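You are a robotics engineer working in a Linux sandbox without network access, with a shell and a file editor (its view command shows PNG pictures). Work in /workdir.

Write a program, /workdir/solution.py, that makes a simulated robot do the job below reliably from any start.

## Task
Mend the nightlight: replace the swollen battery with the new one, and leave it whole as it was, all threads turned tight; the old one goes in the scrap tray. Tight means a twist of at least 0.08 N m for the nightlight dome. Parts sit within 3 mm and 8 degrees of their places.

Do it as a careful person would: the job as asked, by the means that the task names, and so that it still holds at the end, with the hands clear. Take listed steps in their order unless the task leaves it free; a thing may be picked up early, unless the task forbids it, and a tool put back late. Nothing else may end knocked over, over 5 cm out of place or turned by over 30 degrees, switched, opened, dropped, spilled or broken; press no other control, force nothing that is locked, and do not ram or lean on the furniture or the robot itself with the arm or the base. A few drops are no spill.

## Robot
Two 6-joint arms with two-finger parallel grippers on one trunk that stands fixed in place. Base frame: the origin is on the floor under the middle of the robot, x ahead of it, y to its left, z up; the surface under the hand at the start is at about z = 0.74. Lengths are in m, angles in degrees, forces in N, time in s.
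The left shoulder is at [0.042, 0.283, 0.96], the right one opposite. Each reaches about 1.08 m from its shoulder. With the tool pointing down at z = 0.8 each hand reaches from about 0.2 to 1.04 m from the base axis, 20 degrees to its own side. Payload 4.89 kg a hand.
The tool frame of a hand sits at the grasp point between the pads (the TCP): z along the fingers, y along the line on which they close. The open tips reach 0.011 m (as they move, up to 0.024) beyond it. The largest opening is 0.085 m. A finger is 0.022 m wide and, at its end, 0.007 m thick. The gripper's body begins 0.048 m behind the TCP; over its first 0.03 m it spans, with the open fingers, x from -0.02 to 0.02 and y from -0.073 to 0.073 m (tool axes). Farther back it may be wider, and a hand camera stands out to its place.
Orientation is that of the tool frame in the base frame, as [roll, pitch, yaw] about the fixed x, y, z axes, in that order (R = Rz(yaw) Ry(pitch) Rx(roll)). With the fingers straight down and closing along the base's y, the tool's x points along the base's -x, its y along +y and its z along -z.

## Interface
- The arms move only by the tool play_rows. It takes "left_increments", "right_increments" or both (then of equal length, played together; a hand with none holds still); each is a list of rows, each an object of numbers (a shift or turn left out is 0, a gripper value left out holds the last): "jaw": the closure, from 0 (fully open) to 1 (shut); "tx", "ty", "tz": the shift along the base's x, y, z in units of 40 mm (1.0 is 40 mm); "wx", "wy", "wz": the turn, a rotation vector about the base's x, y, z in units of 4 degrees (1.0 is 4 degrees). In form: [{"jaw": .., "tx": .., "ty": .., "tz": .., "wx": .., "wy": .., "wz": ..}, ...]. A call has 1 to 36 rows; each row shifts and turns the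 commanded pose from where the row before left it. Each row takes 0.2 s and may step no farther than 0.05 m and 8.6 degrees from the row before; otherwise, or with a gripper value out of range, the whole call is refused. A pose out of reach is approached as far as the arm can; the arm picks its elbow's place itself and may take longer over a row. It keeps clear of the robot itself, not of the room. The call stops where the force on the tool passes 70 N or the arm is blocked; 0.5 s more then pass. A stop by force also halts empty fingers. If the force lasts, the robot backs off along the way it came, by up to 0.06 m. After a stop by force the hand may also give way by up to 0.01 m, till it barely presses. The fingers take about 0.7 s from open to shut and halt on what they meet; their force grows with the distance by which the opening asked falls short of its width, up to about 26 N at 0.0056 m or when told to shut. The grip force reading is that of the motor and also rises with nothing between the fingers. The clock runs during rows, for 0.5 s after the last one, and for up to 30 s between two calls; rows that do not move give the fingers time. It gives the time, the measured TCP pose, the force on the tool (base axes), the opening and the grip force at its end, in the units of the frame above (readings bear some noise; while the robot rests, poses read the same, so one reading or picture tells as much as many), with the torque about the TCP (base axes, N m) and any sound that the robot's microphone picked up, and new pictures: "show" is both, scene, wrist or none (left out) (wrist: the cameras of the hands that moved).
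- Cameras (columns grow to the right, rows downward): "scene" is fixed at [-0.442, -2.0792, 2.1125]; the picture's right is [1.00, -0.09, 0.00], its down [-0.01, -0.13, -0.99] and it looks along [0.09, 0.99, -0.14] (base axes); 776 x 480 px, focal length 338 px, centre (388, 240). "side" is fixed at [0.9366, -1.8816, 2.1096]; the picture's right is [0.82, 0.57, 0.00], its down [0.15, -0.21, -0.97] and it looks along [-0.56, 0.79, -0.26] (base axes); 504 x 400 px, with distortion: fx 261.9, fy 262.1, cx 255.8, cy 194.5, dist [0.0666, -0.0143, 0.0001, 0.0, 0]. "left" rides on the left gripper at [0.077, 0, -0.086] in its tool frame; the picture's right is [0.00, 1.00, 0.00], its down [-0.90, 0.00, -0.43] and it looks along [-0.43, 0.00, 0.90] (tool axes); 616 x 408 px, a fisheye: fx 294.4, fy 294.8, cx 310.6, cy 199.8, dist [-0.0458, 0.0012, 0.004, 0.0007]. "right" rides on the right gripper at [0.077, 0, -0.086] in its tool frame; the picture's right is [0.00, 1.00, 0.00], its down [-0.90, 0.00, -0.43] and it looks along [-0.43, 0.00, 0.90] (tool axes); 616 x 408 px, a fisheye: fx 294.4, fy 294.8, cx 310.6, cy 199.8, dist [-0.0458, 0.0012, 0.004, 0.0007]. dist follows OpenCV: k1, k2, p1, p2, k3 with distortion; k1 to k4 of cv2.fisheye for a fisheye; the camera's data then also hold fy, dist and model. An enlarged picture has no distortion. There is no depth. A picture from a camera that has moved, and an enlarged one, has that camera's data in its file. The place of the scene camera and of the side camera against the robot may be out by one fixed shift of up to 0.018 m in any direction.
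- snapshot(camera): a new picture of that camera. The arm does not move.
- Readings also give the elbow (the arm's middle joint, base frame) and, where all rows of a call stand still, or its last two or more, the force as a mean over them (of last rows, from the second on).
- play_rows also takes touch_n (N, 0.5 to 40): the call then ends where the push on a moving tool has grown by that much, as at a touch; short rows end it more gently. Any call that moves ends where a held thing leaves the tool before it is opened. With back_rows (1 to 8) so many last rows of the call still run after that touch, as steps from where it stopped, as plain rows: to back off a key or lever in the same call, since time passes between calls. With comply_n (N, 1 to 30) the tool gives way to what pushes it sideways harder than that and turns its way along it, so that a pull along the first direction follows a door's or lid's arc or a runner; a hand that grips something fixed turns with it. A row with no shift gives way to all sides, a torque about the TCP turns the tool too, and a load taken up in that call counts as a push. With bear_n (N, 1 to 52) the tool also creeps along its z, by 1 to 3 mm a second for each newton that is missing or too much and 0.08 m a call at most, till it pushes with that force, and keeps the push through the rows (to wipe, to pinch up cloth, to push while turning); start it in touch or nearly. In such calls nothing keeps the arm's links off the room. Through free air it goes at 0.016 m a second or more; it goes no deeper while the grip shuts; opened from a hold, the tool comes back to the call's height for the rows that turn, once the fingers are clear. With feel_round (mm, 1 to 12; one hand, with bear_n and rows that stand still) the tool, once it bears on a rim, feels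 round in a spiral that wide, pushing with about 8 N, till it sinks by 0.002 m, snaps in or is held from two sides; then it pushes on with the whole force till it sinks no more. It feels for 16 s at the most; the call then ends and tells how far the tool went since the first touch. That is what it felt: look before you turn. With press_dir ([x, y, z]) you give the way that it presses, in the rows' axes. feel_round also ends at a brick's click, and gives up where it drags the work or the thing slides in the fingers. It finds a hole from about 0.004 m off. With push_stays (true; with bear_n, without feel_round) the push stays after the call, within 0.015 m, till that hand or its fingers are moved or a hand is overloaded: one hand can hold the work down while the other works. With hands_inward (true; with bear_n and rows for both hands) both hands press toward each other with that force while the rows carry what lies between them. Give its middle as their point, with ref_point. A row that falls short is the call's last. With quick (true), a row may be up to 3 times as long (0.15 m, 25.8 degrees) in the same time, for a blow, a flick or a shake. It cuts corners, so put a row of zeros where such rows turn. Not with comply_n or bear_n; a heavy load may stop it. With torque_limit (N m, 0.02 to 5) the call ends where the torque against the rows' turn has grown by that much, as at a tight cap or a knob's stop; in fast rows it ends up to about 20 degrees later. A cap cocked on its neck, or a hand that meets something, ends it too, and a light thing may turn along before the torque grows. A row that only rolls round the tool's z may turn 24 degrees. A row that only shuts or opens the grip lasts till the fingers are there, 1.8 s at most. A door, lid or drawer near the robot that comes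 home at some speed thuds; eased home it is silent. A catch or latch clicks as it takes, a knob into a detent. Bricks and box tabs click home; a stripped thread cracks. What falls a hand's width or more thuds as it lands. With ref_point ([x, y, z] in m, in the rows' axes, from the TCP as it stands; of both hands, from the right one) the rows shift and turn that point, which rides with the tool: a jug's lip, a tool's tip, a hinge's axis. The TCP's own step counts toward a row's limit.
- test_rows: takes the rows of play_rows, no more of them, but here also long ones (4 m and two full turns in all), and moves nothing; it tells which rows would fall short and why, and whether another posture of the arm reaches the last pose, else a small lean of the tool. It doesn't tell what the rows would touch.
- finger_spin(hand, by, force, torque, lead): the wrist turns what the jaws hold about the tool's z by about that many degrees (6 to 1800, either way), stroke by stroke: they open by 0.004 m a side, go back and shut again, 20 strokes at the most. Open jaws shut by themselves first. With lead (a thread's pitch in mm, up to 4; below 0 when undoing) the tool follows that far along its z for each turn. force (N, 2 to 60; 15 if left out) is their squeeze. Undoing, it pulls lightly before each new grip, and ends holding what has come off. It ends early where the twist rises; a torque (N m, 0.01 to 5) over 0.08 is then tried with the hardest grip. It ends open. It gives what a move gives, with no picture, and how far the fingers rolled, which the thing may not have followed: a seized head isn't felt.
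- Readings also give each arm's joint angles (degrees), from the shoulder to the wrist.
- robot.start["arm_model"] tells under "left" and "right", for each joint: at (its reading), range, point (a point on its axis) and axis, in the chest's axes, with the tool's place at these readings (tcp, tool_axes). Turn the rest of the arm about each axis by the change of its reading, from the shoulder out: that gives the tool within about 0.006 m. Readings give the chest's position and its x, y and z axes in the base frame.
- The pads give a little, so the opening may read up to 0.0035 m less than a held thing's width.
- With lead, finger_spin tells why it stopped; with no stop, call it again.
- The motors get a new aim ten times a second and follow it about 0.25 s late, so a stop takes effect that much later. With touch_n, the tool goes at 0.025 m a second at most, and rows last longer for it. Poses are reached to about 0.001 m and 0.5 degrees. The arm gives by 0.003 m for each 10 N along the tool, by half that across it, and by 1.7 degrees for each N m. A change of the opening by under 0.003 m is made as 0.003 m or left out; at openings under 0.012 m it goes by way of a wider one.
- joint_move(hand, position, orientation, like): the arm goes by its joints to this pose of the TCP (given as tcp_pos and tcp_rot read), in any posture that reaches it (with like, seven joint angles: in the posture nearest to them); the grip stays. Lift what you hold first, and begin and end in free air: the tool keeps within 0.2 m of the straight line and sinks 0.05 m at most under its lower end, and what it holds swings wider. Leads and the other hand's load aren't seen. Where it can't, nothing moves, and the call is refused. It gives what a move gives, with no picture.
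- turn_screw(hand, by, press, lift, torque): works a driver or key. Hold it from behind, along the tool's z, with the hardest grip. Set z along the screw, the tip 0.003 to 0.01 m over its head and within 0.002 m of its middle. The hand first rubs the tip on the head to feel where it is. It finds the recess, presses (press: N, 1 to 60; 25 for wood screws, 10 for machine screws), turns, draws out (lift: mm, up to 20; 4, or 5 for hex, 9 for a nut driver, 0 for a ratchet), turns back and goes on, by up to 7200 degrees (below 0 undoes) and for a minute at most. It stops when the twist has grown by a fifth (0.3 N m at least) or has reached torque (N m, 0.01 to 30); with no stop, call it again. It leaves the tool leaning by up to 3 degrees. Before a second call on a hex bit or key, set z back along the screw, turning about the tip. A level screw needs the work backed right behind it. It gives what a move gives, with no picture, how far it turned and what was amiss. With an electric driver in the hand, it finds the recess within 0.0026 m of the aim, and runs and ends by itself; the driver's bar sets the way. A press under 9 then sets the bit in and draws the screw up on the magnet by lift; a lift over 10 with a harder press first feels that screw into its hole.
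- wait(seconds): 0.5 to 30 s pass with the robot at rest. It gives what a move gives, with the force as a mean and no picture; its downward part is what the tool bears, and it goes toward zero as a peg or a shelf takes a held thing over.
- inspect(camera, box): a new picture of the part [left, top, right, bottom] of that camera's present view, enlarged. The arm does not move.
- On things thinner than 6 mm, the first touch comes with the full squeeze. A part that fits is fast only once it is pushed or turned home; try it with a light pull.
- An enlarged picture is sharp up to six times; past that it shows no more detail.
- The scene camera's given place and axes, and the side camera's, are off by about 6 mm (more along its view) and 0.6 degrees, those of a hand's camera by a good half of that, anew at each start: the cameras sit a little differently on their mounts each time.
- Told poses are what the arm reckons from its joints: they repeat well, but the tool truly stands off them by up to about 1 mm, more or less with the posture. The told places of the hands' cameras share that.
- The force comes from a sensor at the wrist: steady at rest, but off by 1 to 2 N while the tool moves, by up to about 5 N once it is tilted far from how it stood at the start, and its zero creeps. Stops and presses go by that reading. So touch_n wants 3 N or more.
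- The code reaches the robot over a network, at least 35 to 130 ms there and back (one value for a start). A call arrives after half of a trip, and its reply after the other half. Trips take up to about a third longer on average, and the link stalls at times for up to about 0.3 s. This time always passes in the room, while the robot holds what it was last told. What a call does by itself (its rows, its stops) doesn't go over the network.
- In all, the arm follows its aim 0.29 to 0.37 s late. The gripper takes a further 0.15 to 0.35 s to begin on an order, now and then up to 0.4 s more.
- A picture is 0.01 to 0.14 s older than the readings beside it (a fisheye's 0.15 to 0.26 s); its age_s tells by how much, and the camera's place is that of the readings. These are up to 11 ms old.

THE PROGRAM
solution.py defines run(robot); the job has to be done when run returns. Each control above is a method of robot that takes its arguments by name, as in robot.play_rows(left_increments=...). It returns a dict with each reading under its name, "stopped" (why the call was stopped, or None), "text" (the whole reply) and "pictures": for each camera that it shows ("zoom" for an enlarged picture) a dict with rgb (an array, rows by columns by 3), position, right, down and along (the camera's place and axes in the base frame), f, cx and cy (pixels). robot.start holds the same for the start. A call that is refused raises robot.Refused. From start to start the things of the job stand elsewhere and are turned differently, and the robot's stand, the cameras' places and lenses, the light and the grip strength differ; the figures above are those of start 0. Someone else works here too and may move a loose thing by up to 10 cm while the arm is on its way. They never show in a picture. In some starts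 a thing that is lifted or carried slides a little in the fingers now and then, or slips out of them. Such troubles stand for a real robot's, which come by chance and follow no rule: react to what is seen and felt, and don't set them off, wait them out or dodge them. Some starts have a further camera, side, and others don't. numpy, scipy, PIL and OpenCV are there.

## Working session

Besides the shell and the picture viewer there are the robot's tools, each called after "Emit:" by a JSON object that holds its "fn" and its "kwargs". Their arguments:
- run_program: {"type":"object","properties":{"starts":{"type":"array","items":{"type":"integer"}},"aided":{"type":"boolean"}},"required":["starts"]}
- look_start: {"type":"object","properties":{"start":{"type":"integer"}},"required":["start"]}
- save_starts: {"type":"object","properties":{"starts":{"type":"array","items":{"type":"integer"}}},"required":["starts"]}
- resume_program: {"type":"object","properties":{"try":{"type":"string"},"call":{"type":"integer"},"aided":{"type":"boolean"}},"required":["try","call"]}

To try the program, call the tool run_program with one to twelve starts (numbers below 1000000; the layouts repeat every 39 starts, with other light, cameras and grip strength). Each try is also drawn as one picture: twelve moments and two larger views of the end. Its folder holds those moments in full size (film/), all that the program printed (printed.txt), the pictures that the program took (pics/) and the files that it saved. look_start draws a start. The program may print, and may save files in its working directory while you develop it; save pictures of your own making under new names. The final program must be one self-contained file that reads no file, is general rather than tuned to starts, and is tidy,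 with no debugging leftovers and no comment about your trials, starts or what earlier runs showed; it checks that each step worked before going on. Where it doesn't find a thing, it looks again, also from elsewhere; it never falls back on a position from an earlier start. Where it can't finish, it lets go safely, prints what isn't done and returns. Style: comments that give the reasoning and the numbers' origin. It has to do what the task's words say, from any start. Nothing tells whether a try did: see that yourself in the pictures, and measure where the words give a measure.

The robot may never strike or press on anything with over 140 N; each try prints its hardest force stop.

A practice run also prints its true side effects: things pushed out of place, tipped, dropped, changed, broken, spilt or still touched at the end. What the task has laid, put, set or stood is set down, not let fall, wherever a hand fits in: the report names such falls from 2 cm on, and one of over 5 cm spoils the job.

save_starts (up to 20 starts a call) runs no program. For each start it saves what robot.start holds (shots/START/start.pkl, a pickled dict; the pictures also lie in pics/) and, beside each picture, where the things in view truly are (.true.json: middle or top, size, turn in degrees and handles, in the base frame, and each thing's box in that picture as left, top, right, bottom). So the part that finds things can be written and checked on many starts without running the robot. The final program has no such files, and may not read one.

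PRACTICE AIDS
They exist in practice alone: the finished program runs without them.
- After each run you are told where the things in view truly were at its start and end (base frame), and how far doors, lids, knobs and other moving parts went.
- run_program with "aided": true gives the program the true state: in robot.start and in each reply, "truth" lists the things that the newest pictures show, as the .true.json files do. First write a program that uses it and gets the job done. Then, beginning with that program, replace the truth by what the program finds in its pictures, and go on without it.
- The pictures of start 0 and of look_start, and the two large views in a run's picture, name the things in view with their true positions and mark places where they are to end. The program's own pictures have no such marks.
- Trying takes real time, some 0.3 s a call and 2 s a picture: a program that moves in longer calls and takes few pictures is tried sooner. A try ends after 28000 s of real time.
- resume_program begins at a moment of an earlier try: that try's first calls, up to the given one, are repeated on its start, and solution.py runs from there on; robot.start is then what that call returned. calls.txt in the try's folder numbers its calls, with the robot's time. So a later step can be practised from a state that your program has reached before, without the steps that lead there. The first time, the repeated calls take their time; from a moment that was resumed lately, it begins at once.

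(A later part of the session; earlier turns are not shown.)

```bash
cd /workdir && wc -l main.py && sed -n 1,330p main.py
```

```text
1061 main.py
"""Mend the nightlight: swap its swollen battery for the new one and close it up again.

The left hand holds the loose lamp by the block on its base and slides it to where both arms reach it.
The right hand unscrews the dome, lifts off lens and light board, and lays the old battery in the scrap
tray.  The left hand snaps in the new battery, the right hand builds the lamp up again and turns the
dome tight, and the lamp is slid back.  Every thing is found by fitting its outline to a hand camera's
picture.  Lengths are in m, angles in degrees, forces in N.
"""
from collections import namedtuple

import cv2
import numpy as np
from scipy.spatial.transform import Rotation

TABLE = 0.74        # height of the work surface, from the robot's description
FULL_GAP = 0.0853   # what the open fingers read
UP = np.array([0.0, 0.0, 1.0])
# The upright axes that the arms swing about, from the arm model.  With the tool pointing down a hand
# gets 0.92 from its axis at table height, and 0.86 at the height to which the dome is lifted.
SWING_AXIS = {'left': np.array([0.06, 0.42]), 'right': np.array([0.06, -0.42])}


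class GiveUp(Exception):
    """A step could not be done."""


class Dropped(Exception):
    """The held part has left the fingers."""


# ---------------------------------------------------------------------------------------- geometry

def about_z(yaw):
    return Rotation.from_euler('z', yaw, degrees=True).as_matrix()


def wrap(angle):
    return (angle + 180) % 360 - 180


def apart(a, b):
    """Distance on the table, for single points or arrays of them."""
    return np.linalg.norm(np.asarray(a)[..., :2] - np.asarray(b)[..., :2], axis=-1)


def off_line(points, start, end):
    """Distance on the table from the straight stretch between start and end."""
    way = end[:2] - start[:2]
    share = np.clip((points - start[:2]) @ way / max(way @ way, 1e-9), 0, 1)
    return apart(points, start[:2] + share[..., None] * way)


def turn_between(old, new):
    """The rotation vector, in base axes, that takes one set of axes to another."""
    return Rotation.from_matrix(new @ old.T).as_rotvec(degrees=True)


def tool_axes(yaw, tilt):
    """Fingers down, the camera on the side away from `yaw`, the tips swung toward `yaw` by `tilt`."""
    return Rotation.from_euler('ZY', [yaw, -tilt], degrees=True).as_matrix() @ np.diag([-1.0, 1.0, -1.0])


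def yaw_and_tilt(axes):
    yaw = np.degrees(np.arctan2(-axes[0, 1], axes[1, 1]))
    return yaw, np.degrees(np.arcsin(np.clip(axes[:, 2] @ about_z(yaw)[:, 0], -1, 1)))


class Pose:
    """A place and a set of axes.  A thing's own origin is the middle of its underside."""

    def __init__(self, at, axes=None, yaw=0.0):
        self.at = np.array(at, float)
        self.axes = about_z(yaw) if axes is None else axes

    def __matmul__(self, other):
        return Pose(self.place(other.at), self.axes @ other.axes)

    def inverse(self):
        return Pose(-self.at @ self.axes, self.axes.T)

    def place(self, points):
        return np.asarray(points) @ self.axes.T + self.at

    def nudged(self, step):
        """Shifted by step[:3] and turned by step[3:], both in base axes."""
        return Pose(self.at + step[:3], Rotation.from_rotvec(step[3:], degrees=True).as_matrix() @ self.axes)

    def raised(self, height):
        return Pose(self.at + height * UP, self.axes)

    @property
    def yaw(self):
        a = self.axes
        return np.degrees(np.arctan2(a[1, 0] - a[0, 1], a[0, 0] + a[1, 1]))

    @property
    def lean(self):
        return np.degrees(np.arccos(np.clip(self.axes[2, 2], -1, 1)))


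# ------------------------------------------------------------------------- what the things look like

# A patch is a convex piece of a thing.  Its outline shows as a step in `hue`, a mix of red, green and
# blue that is larger inside than outside.  Mixes that add up to zero ignore shadows.  `count` spots are
# spread round the outline, and `shown` leaves out those where it merges with the rest of the thing.
Patch = namedtuple('Patch', 'points hue count shown', defaults=[None])
DARK, WHITE, PALE = (-1 / 3, -1 / 3, -1 / 3), (0, 0, 1), (1, 0, 0)
RED, GREEN, BLUE, BRASS, LILAC = (1, -1, 0), (-1, 1, 0), (-1, 0, 1), (1, 0, -1), (-0.3, -0.7, 1)


def lathe(*profile, y=0.0, sides=48):
    """Points on the rings (radius, height) of a round body."""
    a = np.linspace(0, 2 * np.pi, sides, endpoint=False)
    return np.vstack([np.c_[r * np.cos(a), y + r * np.sin(a), np.full(sides, z)] for r, z in profile])


def box(xs, ys, zs):
    return np.array([(x, y, z) for x in xs for y in ys for z in zs], float)


def both(half):
    return -half, half


def rounded(corners, radius):
    """A box with rounded edges: balls of that radius at its inner corners."""
    a = np.linspace(-np.pi / 2, np.pi / 2, 7)
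    ball = lathe(*zip(radius * np.cos(a), radius * np.sin(a)), sides=16)
    return np.vstack([ball + corner for corner in corners])


def pad_shape(side):
    """An open finger's pad in tool axes: 22 by 37 mm, its tip 11 mm past the TCP and rounded by 5 mm.
    Only the tip and the inner face stand out against the table."""
    tip = [(s * (0.006 + 0.005 * np.cos(a)), 0.006 + 0.005 * np.sin(a))
           for s in both(1) for a in np.linspace(0, np.pi / 2, 5)]
    points = [(x, side * (FULL_GAP / 2 + depth), z)
              for x, z in tip + [(0.011, -0.0263), (-0.011, -0.0263)] for depth in (0, 0.0064)]
    return Patch(np.array(points), DARK, 200, lambda x, y, z: (z > 0.003) | (abs(y) < FULL_GAP / 2 + 0.002))


def dome_shape(height):
    """The white knob and its top, and both walls of the purple shell.  The skirt is too clear to show."""
    a = np.radians(np.arange(0, 80, 10))
    knob = lathe((0.0162, 0.0973), (0.0162, 0.1168), (0.014, 0.119))
    inner = lathe((0.0513, 0.0363), *zip(0.0513 * np.cos(a), 0.0503 + 0.049 * np.sin(a)))
    outer = lathe((0.0548, 0), *zip(0.0548 * np.cos(a), 0.0492 + 0.053 * np.sin(a)))
    return [Patch(knob + height * UP, (0, 1, 0), 70), Patch(lathe((0.014, 0.119 + height)), WHITE, 40),
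            Patch(inner + height * UP, DARK, 80), Patch(outer + height * UP, DARK, 100, lambda x, y, z: z > height + 0.02)]


# All sizes were measured in pictures rectified to the height of each feature.  The lamp's own axes have
# the block toward -x and the red end of the cradle, and so of a battery, toward -y.
PADS = [pad_shape(1), pad_shape(-1)]
BLOCK_SHAPE = [Patch(box((-0.0755, -0.05), both(0.0215), zs), WHITE, count, lambda x, y, z: x < -0.057)
               for zs, count in (((0.004, 0.029), 80), ((0.0295,), 50))]
BASE_SHAPE = [
    Patch(lathe((0.0496, 0.042), (0.0496, 0.0506)), DARK, 120),                                    # deck
    *[Patch(lathe((0.005, 0.066), (0.005, 0.076), y=y), WHITE, 24) for y in both(0.037)],          # posts
    *[Patch(lathe((0.0024, 0.076), (0.0024, 0.084), y=y), BRASS, 20) for y in both(0.037)],        # pins
    *[Patch(box(both(0.0197), (end * 0.015, end * 0.0275), (0.053, 0.0658)), hue, 40,              # cradle
            lambda x, y, z: abs(y) > 0.016) for end, hue in ((1, WHITE), (-1, RED))]]
BOARD_SHAPE = [
    Patch(lathe((0.044, 0.001), (0.044, 0.003)), GREEN, 120),
    *[Patch(box((0.0298, 0.0346), both(0.0024), (0.004,)) @ about_z(a).T, PALE, 12)                # LEDs
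      for a in range(15, 360, 30)],
    *[Patch(lathe((0.003, 0.003), y=y), RED, 16) for y in both(0.037)]]                            # holes
FACETS = lathe((0.0273, 0.0083), (0.025, 0.0188), (0.0198, 0.026), (0.01, 0.0287), sides=12)
LENS_SHAPE = [Patch(np.vstack([lathe((0.0272, 0), (0.0272, 0.0083)), FACETS]), LILAC, 120),
              Patch(FACETS, LILAC, 60)]
LABEL = box(both(0.0106), (-0.0106, 0.0184), (0.0185,))
NEW_SHAPE = [
    Patch(LABEL, PALE, 80),
    Patch(box(both(0.0166), (-0.0165, 0.0244), (0.001, 0.0176)), BLUE, 80),
    Patch(box(both(0.0166), (-0.0244, -0.0165), (0.001, 0.0176)), RED, 40)]
OLD_SHAPE = [
    Patch(LABEL, PALE, 110, lambda x, y, z: (x > 0.004) | (y > 0.008)),
    Patch(lathe((0.0113, 0.0185)) - [0.007, 0.004, 0], DARK, 80, lambda x, y, z: np.minimum(x, y) > -0.008),  # stain
    Patch(rounded(box(both(0.0116), both(0.0195), (0.005, 0.013)), 0.005), GREEN, 50, lambda x, y, z: y > -0.014),
    Patch(box(both(0.0165), (-0.0235, -0.0157), (0.0176,)), RED, 60, lambda x, y, z: y > -0.023)]
TRAY_SHAPE = [Patch(np.vstack([lathe((0.01, 0.003), (0.01, 0.012), sides=16) + corner
                               for corner in box(both(0.0445), both(0.0495), (0,))]), RED, 160)]

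# fit: the share of the outline that must lie on edges to count as found.  doubt: by how many mm and
# degrees height and lean may come out wrong in a close-up.  span: its yaw repeats beyond this many
# degrees either way.  radius and top bound it.
Thing = namedtuple('Thing', 'name shape fit doubt span radius top')
LAMP = Thing('nightlight', dome_shape(0.042) + BLOCK_SHAPE, 0.4, 5, 180, 0.055, 0.161)
BASE = Thing('lamp base', BASE_SHAPE, 0.4, 5, 180, 0.055, 0.085)
TRAY = Thing('scrap tray', TRAY_SHAPE, 0.4, 5, 90, 0.08, 0.013)

# width: what the shut fingers read on it; opening leaves them 11 mm or more a side.  grip: the TCP's
# height over its underside, so that the tips end 2 to 4 mm above what it stands on or has below the
# grip.  turns: the hand's yaws against its own that give this grip, the usual one first.  seat: the
# height of its underside in the lamp.
Part = namedtuple('Part', Thing._fields + ('width', 'opening', 'grip', 'turns', 'seat'))
ROUND = (0, 30, -30, 60, -60, 90)
DOME = Part('dome', dome_shape(0), 0.32, 2.5, 0, 0.055, 0.119, 0.032, 0.060, 0.1235, ROUND, 0.042)
LENS = Part('lens', LENS_SHAPE, 0.4, 30, 15, 0.028, 0.032, 0.054, 0.078, 0.0212, ROUND, 0.095)
BOARD = Part('light board', BOARD_SHAPE, 0.5, 2, 90, 0.044, 0.028, 0.024, 0.048, 0.028, ROUND, 0.076)
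OLD = Part('swollen battery', OLD_SHAPE, 0.5, 8, 180, 0.03, 0.018, 0.034, 0.056, 0.0275, (90, -90), 0.053)
NEW = Part('new battery', NEW_SHAPE, 0.62, 2, 180, 0.03, 0.018, 0.034, 0.056, 0.0275, (-90, 90), 0.053)

TRAY_FLOOR = 0.004      # of both trays, over the table
PITCH = 0.004           # the dome's thread is one turn long, so a loose dome stands this much higher
TIGHT = 0.2             # N m: 2.5 times what the task asks, and under a third of what the thread bears
SNAP_FORCE = 25         # battery and board click home at 16 to 19 N
# For pressing a part home from above: the fingers' opening, and the TCP's height over its underside when
# the tips (24 mm ahead of it) meet the battery's top, or the board on either side of its motor.
PRESS = {NEW.name: (0.0, 0.043), BOARD.name: (0.030, 0.027)}


# -------------------------------------------------------------------------------------------- seeing

class View:
    """A picture and the camera that took it."""

    def __init__(self, picture, mount_error):
        self.camera = picture
        self.origin = np.array(picture['position']) + mount_error
        self.axes = np.array([picture['right'], picture['down'], picture['along']])
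        self.rgb = cv2.GaussianBlur(np.float32(picture['rgb']), (0, 0), 0.8)    # evens out the grain

    def flat(self, points):
        seen = (points - self.origin) @ self.axes.T
        return seen[..., :2] / np.maximum(seen[..., 2:], 1e-3)

    def pixels(self, points):
        camera, flat = self.camera, self.flat(points)
        if camera.get('model') == 'fisheye':
            r = np.linalg.norm(flat, axis=-1, keepdims=True) + 1e-9
            angle = np.arctan(r)
            flat = flat / r * angle * np.polyval([*camera['dist'][::-1], 1], angle ** 2)
        return flat * [camera['f'], camera.get('fy', camera['f'])] + [camera['cx'], camera['cy']]

    def scale(self, point):
        """Pixels to the metre at that point."""
        return self.camera['f'] / np.linalg.norm(point - self.origin)

    def hide(self, point, radius):
        """Blank out what stands round that point."""
        middle = np.clip(self.pixels(point), -1e4, 1e4).astype(int).tolist()
        cv2.circle(self.rgb, middle, int(radius * self.scale(point)), (np.nan,) * 3, -1)

    def colours(self, pixels):
        """Colours at a table of pixels; NaN outside the picture."""
        return cv2.remap(self.rgb, np.float32(pixels), None, cv2.INTER_LINEAR,
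                         borderMode=cv2.BORDER_CONSTANT, borderValue=(np.nan,) * 3)


def outline(view, shape, pose):
    """Spots on a shape's outline as this view sees it, their outward normals in the picture, and hues."""
    spots, ahead, hues = [], [], []
    for patch in shape:
        flat = np.float32(view.flat(pose.place(patch.points)))
        hull = cv2.convexHull(flat, returnPoints=False)[:, 0]
        hull = np.r_[hull, hull[0]]
        run = np.r_[0, np.cumsum(np.linalg.norm(np.diff(flat[hull], axis=0), axis=1))]
        where = (np.arange(patch.count) + 0.5) / patch.count * run[-1]
        here, there = (np.transpose([np.interp(w, run, c) for c in patch.points[hull].T])
                       for w in (where, where + run[-1] / 500))
        keep = patch.shown(*here.T) if patch.shown else np.ones(patch.count, bool)
        spots.append(here[keep])
        ahead.append(there[keep])
        hues += [patch.hue] * keep.sum()
    spots = np.vstack(spots)
    along = view.pixels(pose.place(np.vstack(ahead))) - view.pixels(pose.place(spots))
    along /= np.linalg.norm(along, axis=1, keepdims=True) + 1e-12
    return spots, np.c_[along[:, 1], -along[:, 0]], np.float32(hues)


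def contrast(inner, outer, hues):
    """The step in hue against the local brightness; the 12 grey levels damp the grain of dark places."""
    return np.nan_to_num(((inner - outer) * hues).sum(-1) / ((inner + outer).mean(-1) / 2 + 12))


def scan(view, shape, pose, reach, grain, turns=(0,), rises=(0,), every=1):
    """Try a grid of poses round `pose`, judged by the contrast across the outline.  Gives the best place
    for each turn that beats its neighbours, the likeliest first."""
    line = np.arange(-int(reach / grain), int(reach / grain) + 1) * grain
    shifts = box(line, line, rises)
    shifts = shifts[apart(shifts, (0, 0)) <= reach + 1e-6]
    scores, poses = [], []
    for turn in turns:
        turned = pose.nudged([0, 0, 0, 0, 0, turn])
        spots, normals, hues = (a[::every] for a in outline(view, shape, turned))
        across = normals * 0.8 * grain * view.scale(pose.at)
        pixels = view.pixels(turned.place(spots) + shifts[:, None])
        # tanh lets a whole faint outline outvote a few glaring edges.
        score = np.tanh(contrast(view.colours(pixels - across), view.colours(pixels + across), hues) / 0.3).mean(1)
        scores.append(score.max())
        poses.append(Pose(turned.at + shifts[score.argmax()], turned.axes))
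    return [poses[k] for k in np.argsort(scores)[::-1] if scores[k] == max(scores[max(k - 2, 0):k + 3])]


def nearest_edges(view, pixels, normals, hues, window):
    """For each pixel the offset of the steepest fall in hue along its normal, and a weight (0: none)."""
    offsets = np.arange(-int(2 * window) - 4, int(2 * window) + 5) / 2
    colours = view.colours(pixels[:, None] + normals[:, None] * offsets[:, None])
    fall = np.nan_to_num(((colours[:, :-6] - colours[:, 6:]) * hues[:, None]).sum(-1))     # over 3 pixels
    rows, peak = np.arange(len(fall)), fall.argmax(1)
    k = np.clip(peak, 1, fall.shape[1] - 2)
    before, top, after = fall[rows, k - 1], fall[rows, k], fall[rows, k + 1]
    offset = offsets[k + 3] + (before - after) / np.minimum(before - 2 * top + after, -1e-6) / 4
    strength = contrast(colours[rows, k], colours[rows, k + 6], hues)
    found = (k == peak) & (strength > 0.08)     # wood grain and noise stay under that
    return offset * found, np.minimum(strength / 0.24, 1) * found


def refine(view, shape, prior, spread):
    """Least squares of the outline on the picture's edges, in a narrowing window.  `spread` is how far
    each of the six freedoms may stray from `prior`.  Gives the pose and the share that lies on edges."""
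    pose, spread = prior, np.array(spread)
    free, scale = np.flatnonzero(spread), view.scale(pose.at)
    for window in (0.002, 0.002, 0.0015, 0.001, 0.0007, 0.0007):
        window = max(2.0, window * scale)
        spots, normals, hues = outline(view, shape, pose)
        pixels = view.pixels(pose.place(spots))
        offset, weight = nearest_edges(view, pixels, normals, hues, window)
        slopes = np.transpose([((view.pixels(pose.nudged(step / 100).place(spots)) - pixels) * normals).sum(1) * 100
                               for step in np.diag(spread)[free]])
        astray = np.r_[pose.at - prior.at, turn_between(prior.axes, pose.axes)][free] / spread[free]
        change = np.zeros(len(free))
        for soft in (window, window / 2, window / 4):   # edges of other things lose their say
            say = weight / (1 + ((offset - slopes @ change) / soft) ** 2) ** 2
            change = np.linalg.solve(slopes.T @ (slopes * say[:, None]) + np.eye(len(free)),
                                     slopes.T @ (say * offset) - astray)
        pose = pose.nudged(change @ np.diag(spread)[free])
    return pose, np.mean((weight > 0) & (abs(offset - slopes @ change) < max(1.0, 0.0005 * scale)))
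```

```bash
cd /workdir && sed -n 330,700p main.py
```

```text
def locate(view, thing, guess, reach, span):
    """Find a thing within `reach` and `span` of a guess.  Gives its pose and how well that fits."""
    def settle(lead, rise=0.005, lean=5):
        lead = scan(view, thing.shape, lead, 0.006, 0.001, every=2)[0]
        return refine(view, thing.shape, lead, (0.01, 0.01, rise, lean, lean, 5 * bool(span)))

    guess, turns = Pose(guess.at, yaw=guess.yaw), np.arange(-(span // 3), span // 3 + 1) * 3
    rough = scan(view, thing.shape, guess, reach, max(0.003, reach / 60), turns[turns % 15 == 0], every=3)[0]
    # Several turns look alike at first: a battery end for end, the board with its twelve LEDs.
    leads = scan(view, thing.shape, Pose(rough.at, guess.axes), 0.012, 0.0016, turns, every=2)[:7]
    loose, loose_fit = max(map(settle, leads), key=lambda found: found[1])
    # A wrong height or lean can catch an outline on the wrong edges, so the fit is jolted in those.
    for jolt in np.diag([0, 0, 0.004, 3, 3, 0])[2:5]:
        for sign in both(1):
            pose, fit = settle(loose.nudged(sign * jolt))
            if fit > loose_fit + 0.03:
                loose, loose_fit = pose, fit
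    # Height and lean show only weakly in one picture.  Where they come out as expected, within what the
    # thing's outline can tell, taking them as known steadies the fit.
    level, level_fit = settle(Pose([*loose.at[:2], guess.at[2]], yaw=loose.yaw), 0.0005, 0)
    doubt = thing.doubt * max(1, np.linalg.norm(loose.at - view.origin) / 0.2) ** 2    # grows with the distance
    astray = max(abs(loose.at[2] - guess.at[2]) * 1000, loose.lean)
    pose, fit = (level, level_fit) if astray < doubt and level_fit > loose_fit - 0.15 else (loose, loose_fit)
    # Of the yaws that look the same, the one nearest to the guess counts.
    period = 2 * thing.span or 360
    return Pose(pose.at, pose.axes @ about_z(period * round(wrap(guess.yaw - pose.yaw) / period))), fit


class Floor:
    """The bare part of the table, as a map with 5 mm cells."""
    CELL = 0.005

    def __init__(self, views, lamp):
        self.cells = np.stack(np.meshgrid(np.arange(0.4, 1.1, self.CELL), np.arange(-0.75, 0.6, self.CELL),
                                          indexing='ij'), -1)
        bare = apart(self.cells, lamp.at) < 0.09    # the lamp with its block will be slid off this
        for view in views:      # tall things hide other cells from each camera, so one sighting will do
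            rgb = np.nan_to_num(view.colours(view.pixels(np.insert(self.cells, 2, TABLE, axis=-1))))
            light = rgb.mean(-1) + 1
            # Against its brightness, the wood's red exceeds its blue by 0.45 and its green by 0.15.
            wood = (abs(rgb @ BRASS / light - 0.5) < 0.3) & (abs(rgb @ RED / light - 0.15) < 0.2)
            if wood.any():      # brown things on the floor lie in far deeper shade
                bare |= wood & (light > 0.55 * np.median(light[wood]))
        bare = cv2.medianBlur(np.uint8(bare), 3)
        self.room = cv2.distanceTransform(np.pad(bare, 1), cv2.DIST_L2, 5)[1:-1, 1:-1] * self.CELL

    def room_at(self, points):
        """How far these points are from the table's edge and from what stands on it."""
        index = np.rint((points - self.cells[0, 0]) / self.CELL).astype(int)
        return self.room[tuple(np.clip(index[..., k], 0, self.room.shape[k] - 1) for k in (0, 1))]

    def work_place(self, lamp):
        """Where both hands reach the lamp, on a clear slide from where it stands."""
        cells = self.cells
        slide = np.min([self.room_at(cells + share * (lamp.at[:2] - cells)) for share in np.linspace(0, 1, 12)], 0)
        good = ((apart(cells, SWING_AXIS['right']) < 0.84) & (apart(cells, SWING_AXIS['left']) < 0.86)
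                & (slide > BASE.radius + 0.006) & (self.room > 0.085))
        if not good.any():
            raise GiveUp('no room to work on the lamp')
        # Room round it catches a part that slips; a place to the left leaves the right side for parts.
        merit = np.where(good, np.minimum(self.room, 0.14) - 0.4 * abs(cells[..., 1] - 0.04), -np.inf)
        return Pose([*cells.reshape(-1, 2)[merit.argmax()], TABLE], yaw=WORK_YAW)

    def parking(self, work, tray):
        """Places for the three parts, as near the lamp and with as much room to spare as can be had."""
        cells = self.cells
        from_holder = off_line(cells, work.at, work.place([-0.4, 0, 0]))
        for spare in np.arange(0.05, -0.001, -0.01):
            # 0.16 keeps the open hand (0.073 a side, its camera 0.1) off the lamp, the dome, the other hand.
            free = ((apart(cells, SWING_AXIS['right']) < 0.86 - spare) & (from_holder > 0.16 + spare)
                    & (cells[..., 1] < work.at[1]))
            spots = {}
            for part in (BOARD, LENS, DOME):
                good = free & (self.room > max(part.radius, 0.046) + 0.008 + spare / 3)
                for other in [*spots.values(), *[tray] * (part is DOME)]:
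                    if part is DOME:    # it is tall, so it also stays off the ways to the others
                        good &= (apart(cells, other.at) > 0.16 + spare / 3) & (off_line(cells, work.at, other.at) > 0.135)
                    else:
                        good &= apart(cells, other.at) > 0.105 + spare / 3
                if not good.any():
                    break
                spots[part.name] = Pose([*cells[good][apart(cells[good], work.at).argmin()], TABLE], work.axes)
            else:
                return spots
        raise GiveUp('no room on the table for the parts')


# -------------------------------------------------------------------------------------------- moving

WORK_YAW = -10          # the block points between the arms, a little toward the left one, which holds it
# The left hand's hold on the block, in the lamp's axes.  Tilted by 35 degrees the hand clears both the
# table and the dome.
HOLD_AT, HOLD_TILT, BLOCK_WIDTH = (-0.072, 0, 0.027), 35, 0.044
HOVER = 0.05            # from this far over its grip a part shows whole between the open fingers


class Hand:
    """One arm.  Rows are steps from the commanded pose, which the robot doesn't tell, so `aim` tracks it."""

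    def __init__(self, robot, name):
        self.robot, self.name = robot, name
        self.side = 1 if name == 'left' else -1
        self.part = None                # what it holds,
        self.held = None                # and that part's pose in tool axes
        self.mount_error = np.zeros(3)  # of the camera, in tool axes
        self.snapped = False
        self.read(robot.start)
        self.sync()

    def read(self, reply):
        key = self.name + '_'
        self.pose = Pose(reply[key + 'tcp_pos'], Rotation.from_euler('xyz', reply[key + 'tcp_rot'], degrees=True).as_matrix())
        self.gap, self.force = reply[key + 'finger_gap'], np.array(reply[key + 'wrist_force'])
        self.joints, self.stopped = reply[key + 'joint angles'], reply['stopped'] or ''
        self.snapped |= 'snap' in (reply.get('heard') or '')

    def sync(self):
        """Take the measured pose as the commanded one, as the robot does after most stops."""
        self.aim = self.pose
        yaw, self.tilt = yaw_and_tilt(self.aim.axes)
        # The first and the last joint tell which of the equal yaws the wrist is wound to.
        wound = (self.joints[6] - self.joints[0]) * self.side
        self.yaw = wound + wrap(yaw - wound)

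    def play(self, rows, **options):
        self.read(self.robot.play_rows(**{self.name + '_increments': rows}, **options))
        if self.part and ('left the tool' in self.stopped or self.gap < self.part.width - 0.005):
            self.sync()
            self.part = None
            raise Dropped

    def wrist_yaw(self, yaw, at):
        """The equal of `yaw` that the wrist (175 degrees either way) has over `at`, and how far it is wound."""
        dx, dy = at[:2] - SWING_AXIS[self.name]
        heading = np.degrees(np.arctan2(dy, dx))
        return heading + wrap(yaw - heading), abs(wrap(yaw - heading))

    def move(self, at, yaw, tilt, step, extra_rows=(), **options):
        """One straight move at `step` a row.  Tells whether it ran to its end."""
        start = self.aim
        # A row may turn 8.6 degrees; slow moves turn slowly too.
        count = int(np.ceil(max(np.linalg.norm(at - start.at) / step, 1,
                                np.hypot(yaw - self.yaw, tilt - self.tilt) / min(7, 400 * step))))
        axes, rows = start.axes, []
        for share in np.arange(1, count + 1) / count:
            last, axes = axes, tool_axes(self.yaw + share * (yaw - self.yaw), self.tilt + share * (tilt - self.tilt))
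            row = np.r_[(at - start.at) / count / 0.04, turn_between(last, axes) / 4]
            rows.append(dict(zip(('tx', 'ty', 'tz', 'wx', 'wy', 'wz'), row.tolist())))
        rows += extra_rows
        for first in range(0, len(rows), 36):
            self.play(rows[first:first + 36], **options)
            if self.stopped:
                break
        if "row's line" in self.stopped:    # at a touch the aim stays on its line, as far on as the tool got
            way = at - start.at
            self.aim = Pose(start.at + way * ((self.pose.at - start.at) @ way) / (way @ way), axes)
            return False
        if self.stopped or np.linalg.norm(self.pose.at - at) > 0.008:   # 0.008: more than any load here bends it
            self.sync()
            return False
        self.aim, self.yaw, self.tilt = Pose(at, axes), yaw, tilt
        return True

    def go(self, at=None, yaw=None, tilt=None, step=0.03, settle=False):
        """A move through free air.  To settle is to come to rest, for a picture or a fine step."""
        at = self.aim.at if at is None else np.array(at, float)
        yaw, tilt = self.yaw if yaw is None else yaw, self.tilt if tilt is None else tilt
        for _ in range(3):
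            if self.move(at, yaw, tilt, step, [{}] * 2 * settle):
                if not settle:
                    return
                # The joints stick up to 1 mm short, by chance.  So small an error is mostly that, and
                # only 0.3 of it is put down to the tracked aim; a larger one is moved out at once.
                error = np.r_[self.pose.at - at, turn_between(self.aim.axes, self.pose.axes)]
                close = np.linalg.norm(error[:3]) < 0.002 and np.linalg.norm(error[3:]) < 1
                self.aim = self.aim.nudged(error * (0.3 if close else 1))
                if close:
                    return
            elif 'force' in self.stopped:
                raise GiveUp(f'the {self.name} hand met something')
        if np.linalg.norm(self.pose.at - at) > 0.003:
            raise GiveUp(f'the {self.name} hand cannot reach {np.round(at, 2)}')

    def go_to_height(self, z, **options):
        self.go([*self.aim.at[:2], z], **options)

    def feel(self, at, force=4, step=0.005):
        """A move that ends at a touch.  Tells whether it arrived untouched."""
        return self.move(np.array(at, float), self.yaw, self.tilt, step, touch_n=force)

    def feel_to_height(self, z, **options):
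        return self.feel([*self.aim.at[:2], z], **options)

    def set_gap(self, gap):
        self.play([{'jaw': float(np.clip(1 - gap / FULL_GAP, 0, 1))}])

    def shut_on(self, width):
        """Shut the fingers; tells whether what they met is that wide."""
        self.set_gap(0)
        return abs(self.gap - width) < 0.003

    def take(self, part, yaw, depth):
        """Note that the shut fingers hold a part, upright, its underside `depth` under the TCP."""
        self.part, self.held = part, self.pose.inverse() @ Pose(self.pose.at - depth * UP, yaw=yaw)

    def release(self, gap):
        self.part = None
        self.set_gap(gap)

    def bear(self, force, **options):
        """Push along the fingers, then ease off: the aim has crept on by 0.5 mm for each newton."""
        self.play([{}] * 4, bear_n=force, **options)
        for _ in range(3):
            if self.force[2] < 3:
                break
            self.play([{'tz': float(self.force[2]) * 0.0005 / 0.04 / 2}] * 2)
        self.sync()

    def spin(self, by, **options):
        """Turn the dome by its knob.  Tells why that ended."""
        self.read(self.robot.finger_spin(hand=self.name, by=by, force=25, lead=float(np.sign(by)) * PITCH * 1000, **options))
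        self.sync()
        return self.stopped

    def look(self, at=None, radius=0.0):
        """A picture: the whole view, or enlarged to take in `radius` round the point `at`."""
        error = self.pose.axes @ self.mount_error
        if at is None:
            return View(self.robot.snapshot(camera=self.name)['pictures'][self.name], error)
        # The camera rides on the tool, so its place and axes in the first picture hold for aiming the box.
        first = View(self.robot.start['pictures'][self.name], 0)
        then = Pose(self.robot.start[self.name + '_tcp_pos'],
                    Rotation.from_euler('xyz', self.robot.start[self.name + '_tcp_rot'], degrees=True).as_matrix())
        point = (then @ self.pose.inverse()).place(at)
        size = np.array(first.rgb.shape[1::-1])
        half = int(np.clip(radius * first.scale(point), 60, size.min() / 2))
        u, v = np.clip(first.pixels(point), half, size - half).astype(int).tolist()
        reply = self.robot.inspect(camera=self.name, box=[u - half, v - half, u + half, v + half])
        return View(reply['pictures']['zoom'], error)

    def calibrate(self):
        """The camera sits some millimetres off its told place.  The open pads, whose place is known, seem
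        displaced by just that much the other way."""
        self.set_gap(FULL_GAP)
        for x, y in ((0.62, 0.36), (0.66, 0.25), (0.58, 0.45)):
            self.go([x, self.side * y, 1.0], 0, 0, settle=True)     # with the table as a light background
            view = self.look(self.pose.at, 0.06)
            seen = scan(view, PADS, self.pose, 0.013, 0.0013, rises=np.arange(-12, 13) * 0.0013)[0]
            seen, fit = refine(view, PADS, seen, (0.01, 0.01, 0.01, 0, 0, 0))
            if fit > 0.75:
                self.mount_error = (self.pose.at - seen.at) @ self.pose.axes
                return
        raise GiveUp(f'the {self.name} camera does not show the fingers clearly')


# ------------------------------------------------------------------------------------------- the job

class Job:
    def __init__(self, robot):
        self.left, self.right = Hand(robot, 'left'), Hand(robot, 'right')
        self.base = self.home = self.work = self.tray = None    # poses of the lamp and the scrap tray
        self.places = {}        # where each part was last seen or left, by name
        self.spots = {}         # where the parts are parked
        self.holding = False    # whether the left hand has the block

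    # --- finding

    def seat_of(self, part):
        return self.base.raised(part.seat)

    def on_lamp(self, pose):
        return apart(pose.at, self.base.at) < BASE.radius and pose.at[2] > TABLE + 0.03

    def sight(self, hand, thing, guess, reach=0.03, span=180):
        """One enlarged picture of the place where a thing should be.  Its pose, or None."""
        view = hand.look(guess.place([0, 0, thing.top / 2]), np.hypot(thing.radius, thing.top / 3) + 0.025)
        pose, fit = locate(view, thing, guess, reach, min(span, thing.span))
        return pose if fit >= thing.fit else None

    def search(self, hand, thing, near):
        """Places where a lost thing may be, as seen from high above and from several sides."""
        axis = SWING_AXIS[hand.name]
        for back, aside, z, yaw in ((0.03, 0, 1.0, 0), (0.05, 0.1, 1.0, -60), (0.15, 0.05, 1.08, 0)):
            way = near.at[:2] + [-back, hand.side * aside] - axis
            self.travel(hand, [*(axis + way * min(1, 0.8 / np.linalg.norm(way))), z], hand.side * yaw)
            view = hand.look()
            if thing is OLD:    # from afar the new battery would pass for it
                view.hide(self.places[NEW.name].at, 0.04)
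            tries = [locate(view, thing, Pose([*near.at[:2], TABLE], yaw=near.yaw), 0.24, thing.span)]
            if isinstance(thing, Part):
                tries.append(locate(view, thing, self.seat_of(thing), 0.03, thing.span))
            for pose, fit in sorted(tries, key=lambda found: -found[1]):
                if fit >= thing.fit:
                    yield pose

    def find(self, hand, thing, guess, viewpoint):
        """A thing's pose as seen from close by, from the hand pose that `viewpoint` gives for it."""
        leads = self.search(hand, thing, guess)
        for _ in range(8):
            self.travel(hand, *viewpoint(guess))
            pose = self.sight(hand, thing, guess)
            if pose and apart(pose.at, guess.at) < 0.012 and abs(wrap(pose.yaw - guess.yaw)) < 20:
                return pose
            guess = pose or next(leads, None)   # it stands elsewhere: look again from over there
            if guess is None:
                break
        raise GiveUp(f'the {thing.name} is not to be found')

    # --- getting about

    def tall_things(self, hand):
        """(pose, height of its top) of the lamp as far as it is built up, and of the parked dome."""
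        tall, lamp_top = [], TABLE + BASE.top
        for part in (DOME, LENS, BOARD):
            pose = self.places[part.name]
            if part is not hand.part and self.on_lamp(pose):
                lamp_top = max(lamp_top, pose.at[2] + part.top)
            elif part is DOME and part is not hand.part:
                tall.append((pose, pose.at[2] + part.top))
        return tall + [(self.base, lamp_top)]

    def heights(self, hand, points):
        """The least height of the TCP over these points.  What hangs lowest, the part or the fingertips,
        passes 10 mm over the parked parts and 14 mm over tall things that come within the hand's width."""
        floor = np.full(len(points), TABLE + LENS.top + 0.01)
        for pose, top in self.tall_things(hand):
            floor[(apart(points, pose.at) < BASE.radius + 0.078) & (floor < top + 0.014)] = top + 0.014
        return floor + (hand.held.at[2] if hand.part else 0.024)

    def travel(self, hand, at, yaw, tilt=0):
        """Up, across and down to a pose, and come to rest there."""
        yaw = hand.wrist_yaw(yaw, np.array(at))[0]
        level = max(self.heights(hand, np.linspace(hand.aim.at, at, 40)).max(), min(hand.aim.at[2], at[2]))
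        if apart(hand.aim.at, at) > 0.012:
            if hand.aim.at[2] < level - 0.002:
                hand.go_to_height(level)
            if at[2] < level - 0.002 or hand.aim.at[2] > level + 0.002:
                hand.go([*at[:2], max(level, at[2])], yaw, tilt)
        hand.go(at, yaw, tilt, settle=True)

    def carry(self, hand, target):
        """Bring the held part over `target`, as low as the way allows, so that a slip does no harm."""
        at, yaw, tilt = self.hand_pose(hand, target)
        way = np.linspace([*hand.aim.at, hand.yaw], [*at, yaw], 60)
        way[:, 2] = self.heights(hand, way)
        hand.go_to_height(way[0, 2], step=0.015)
        for k in np.flatnonzero(np.diff(way[:, 2])):    # climb before each tall thing, sink after it
            corner = way[k + (way[k + 1, 2] < way[k, 2])]
            hand.go([*corner[:2], way[k, 2]], corner[3])
            hand.go_to_height(way[k + 1, 2])
        hand.go(way[-1, :3], yaw, tilt, settle=True)

    def hand_pose(self, hand, target):
        """Place, yaw and tilt of the hand that put the held part at `target`."""
        yaw, tilt = yaw_and_tilt(target.axes @ hand.held.axes.T)
        return target.at - tool_axes(yaw, tilt) @ hand.held.at, hand.wrist_yaw(yaw, target.at)[0], tilt

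    def stand_by(self, hand):
        """Well up and to its own side, out of the other arm's way."""
        self.travel(hand, [0.64, hand.side * 0.42, 1.02], 0)

    # --- the left hand's hold on the lamp

    def hold_lamp(self, thing):
        hand = self.left
        for _ in range(4):
            hand.set_gap(0.075)
            self.move_lamp_to(self.find(hand, thing, self.base, lambda p: (p.place([-0.12, 0, 0.16]), p.yaw, 25)))
            hold = self.base.place(HOLD_AT)
```

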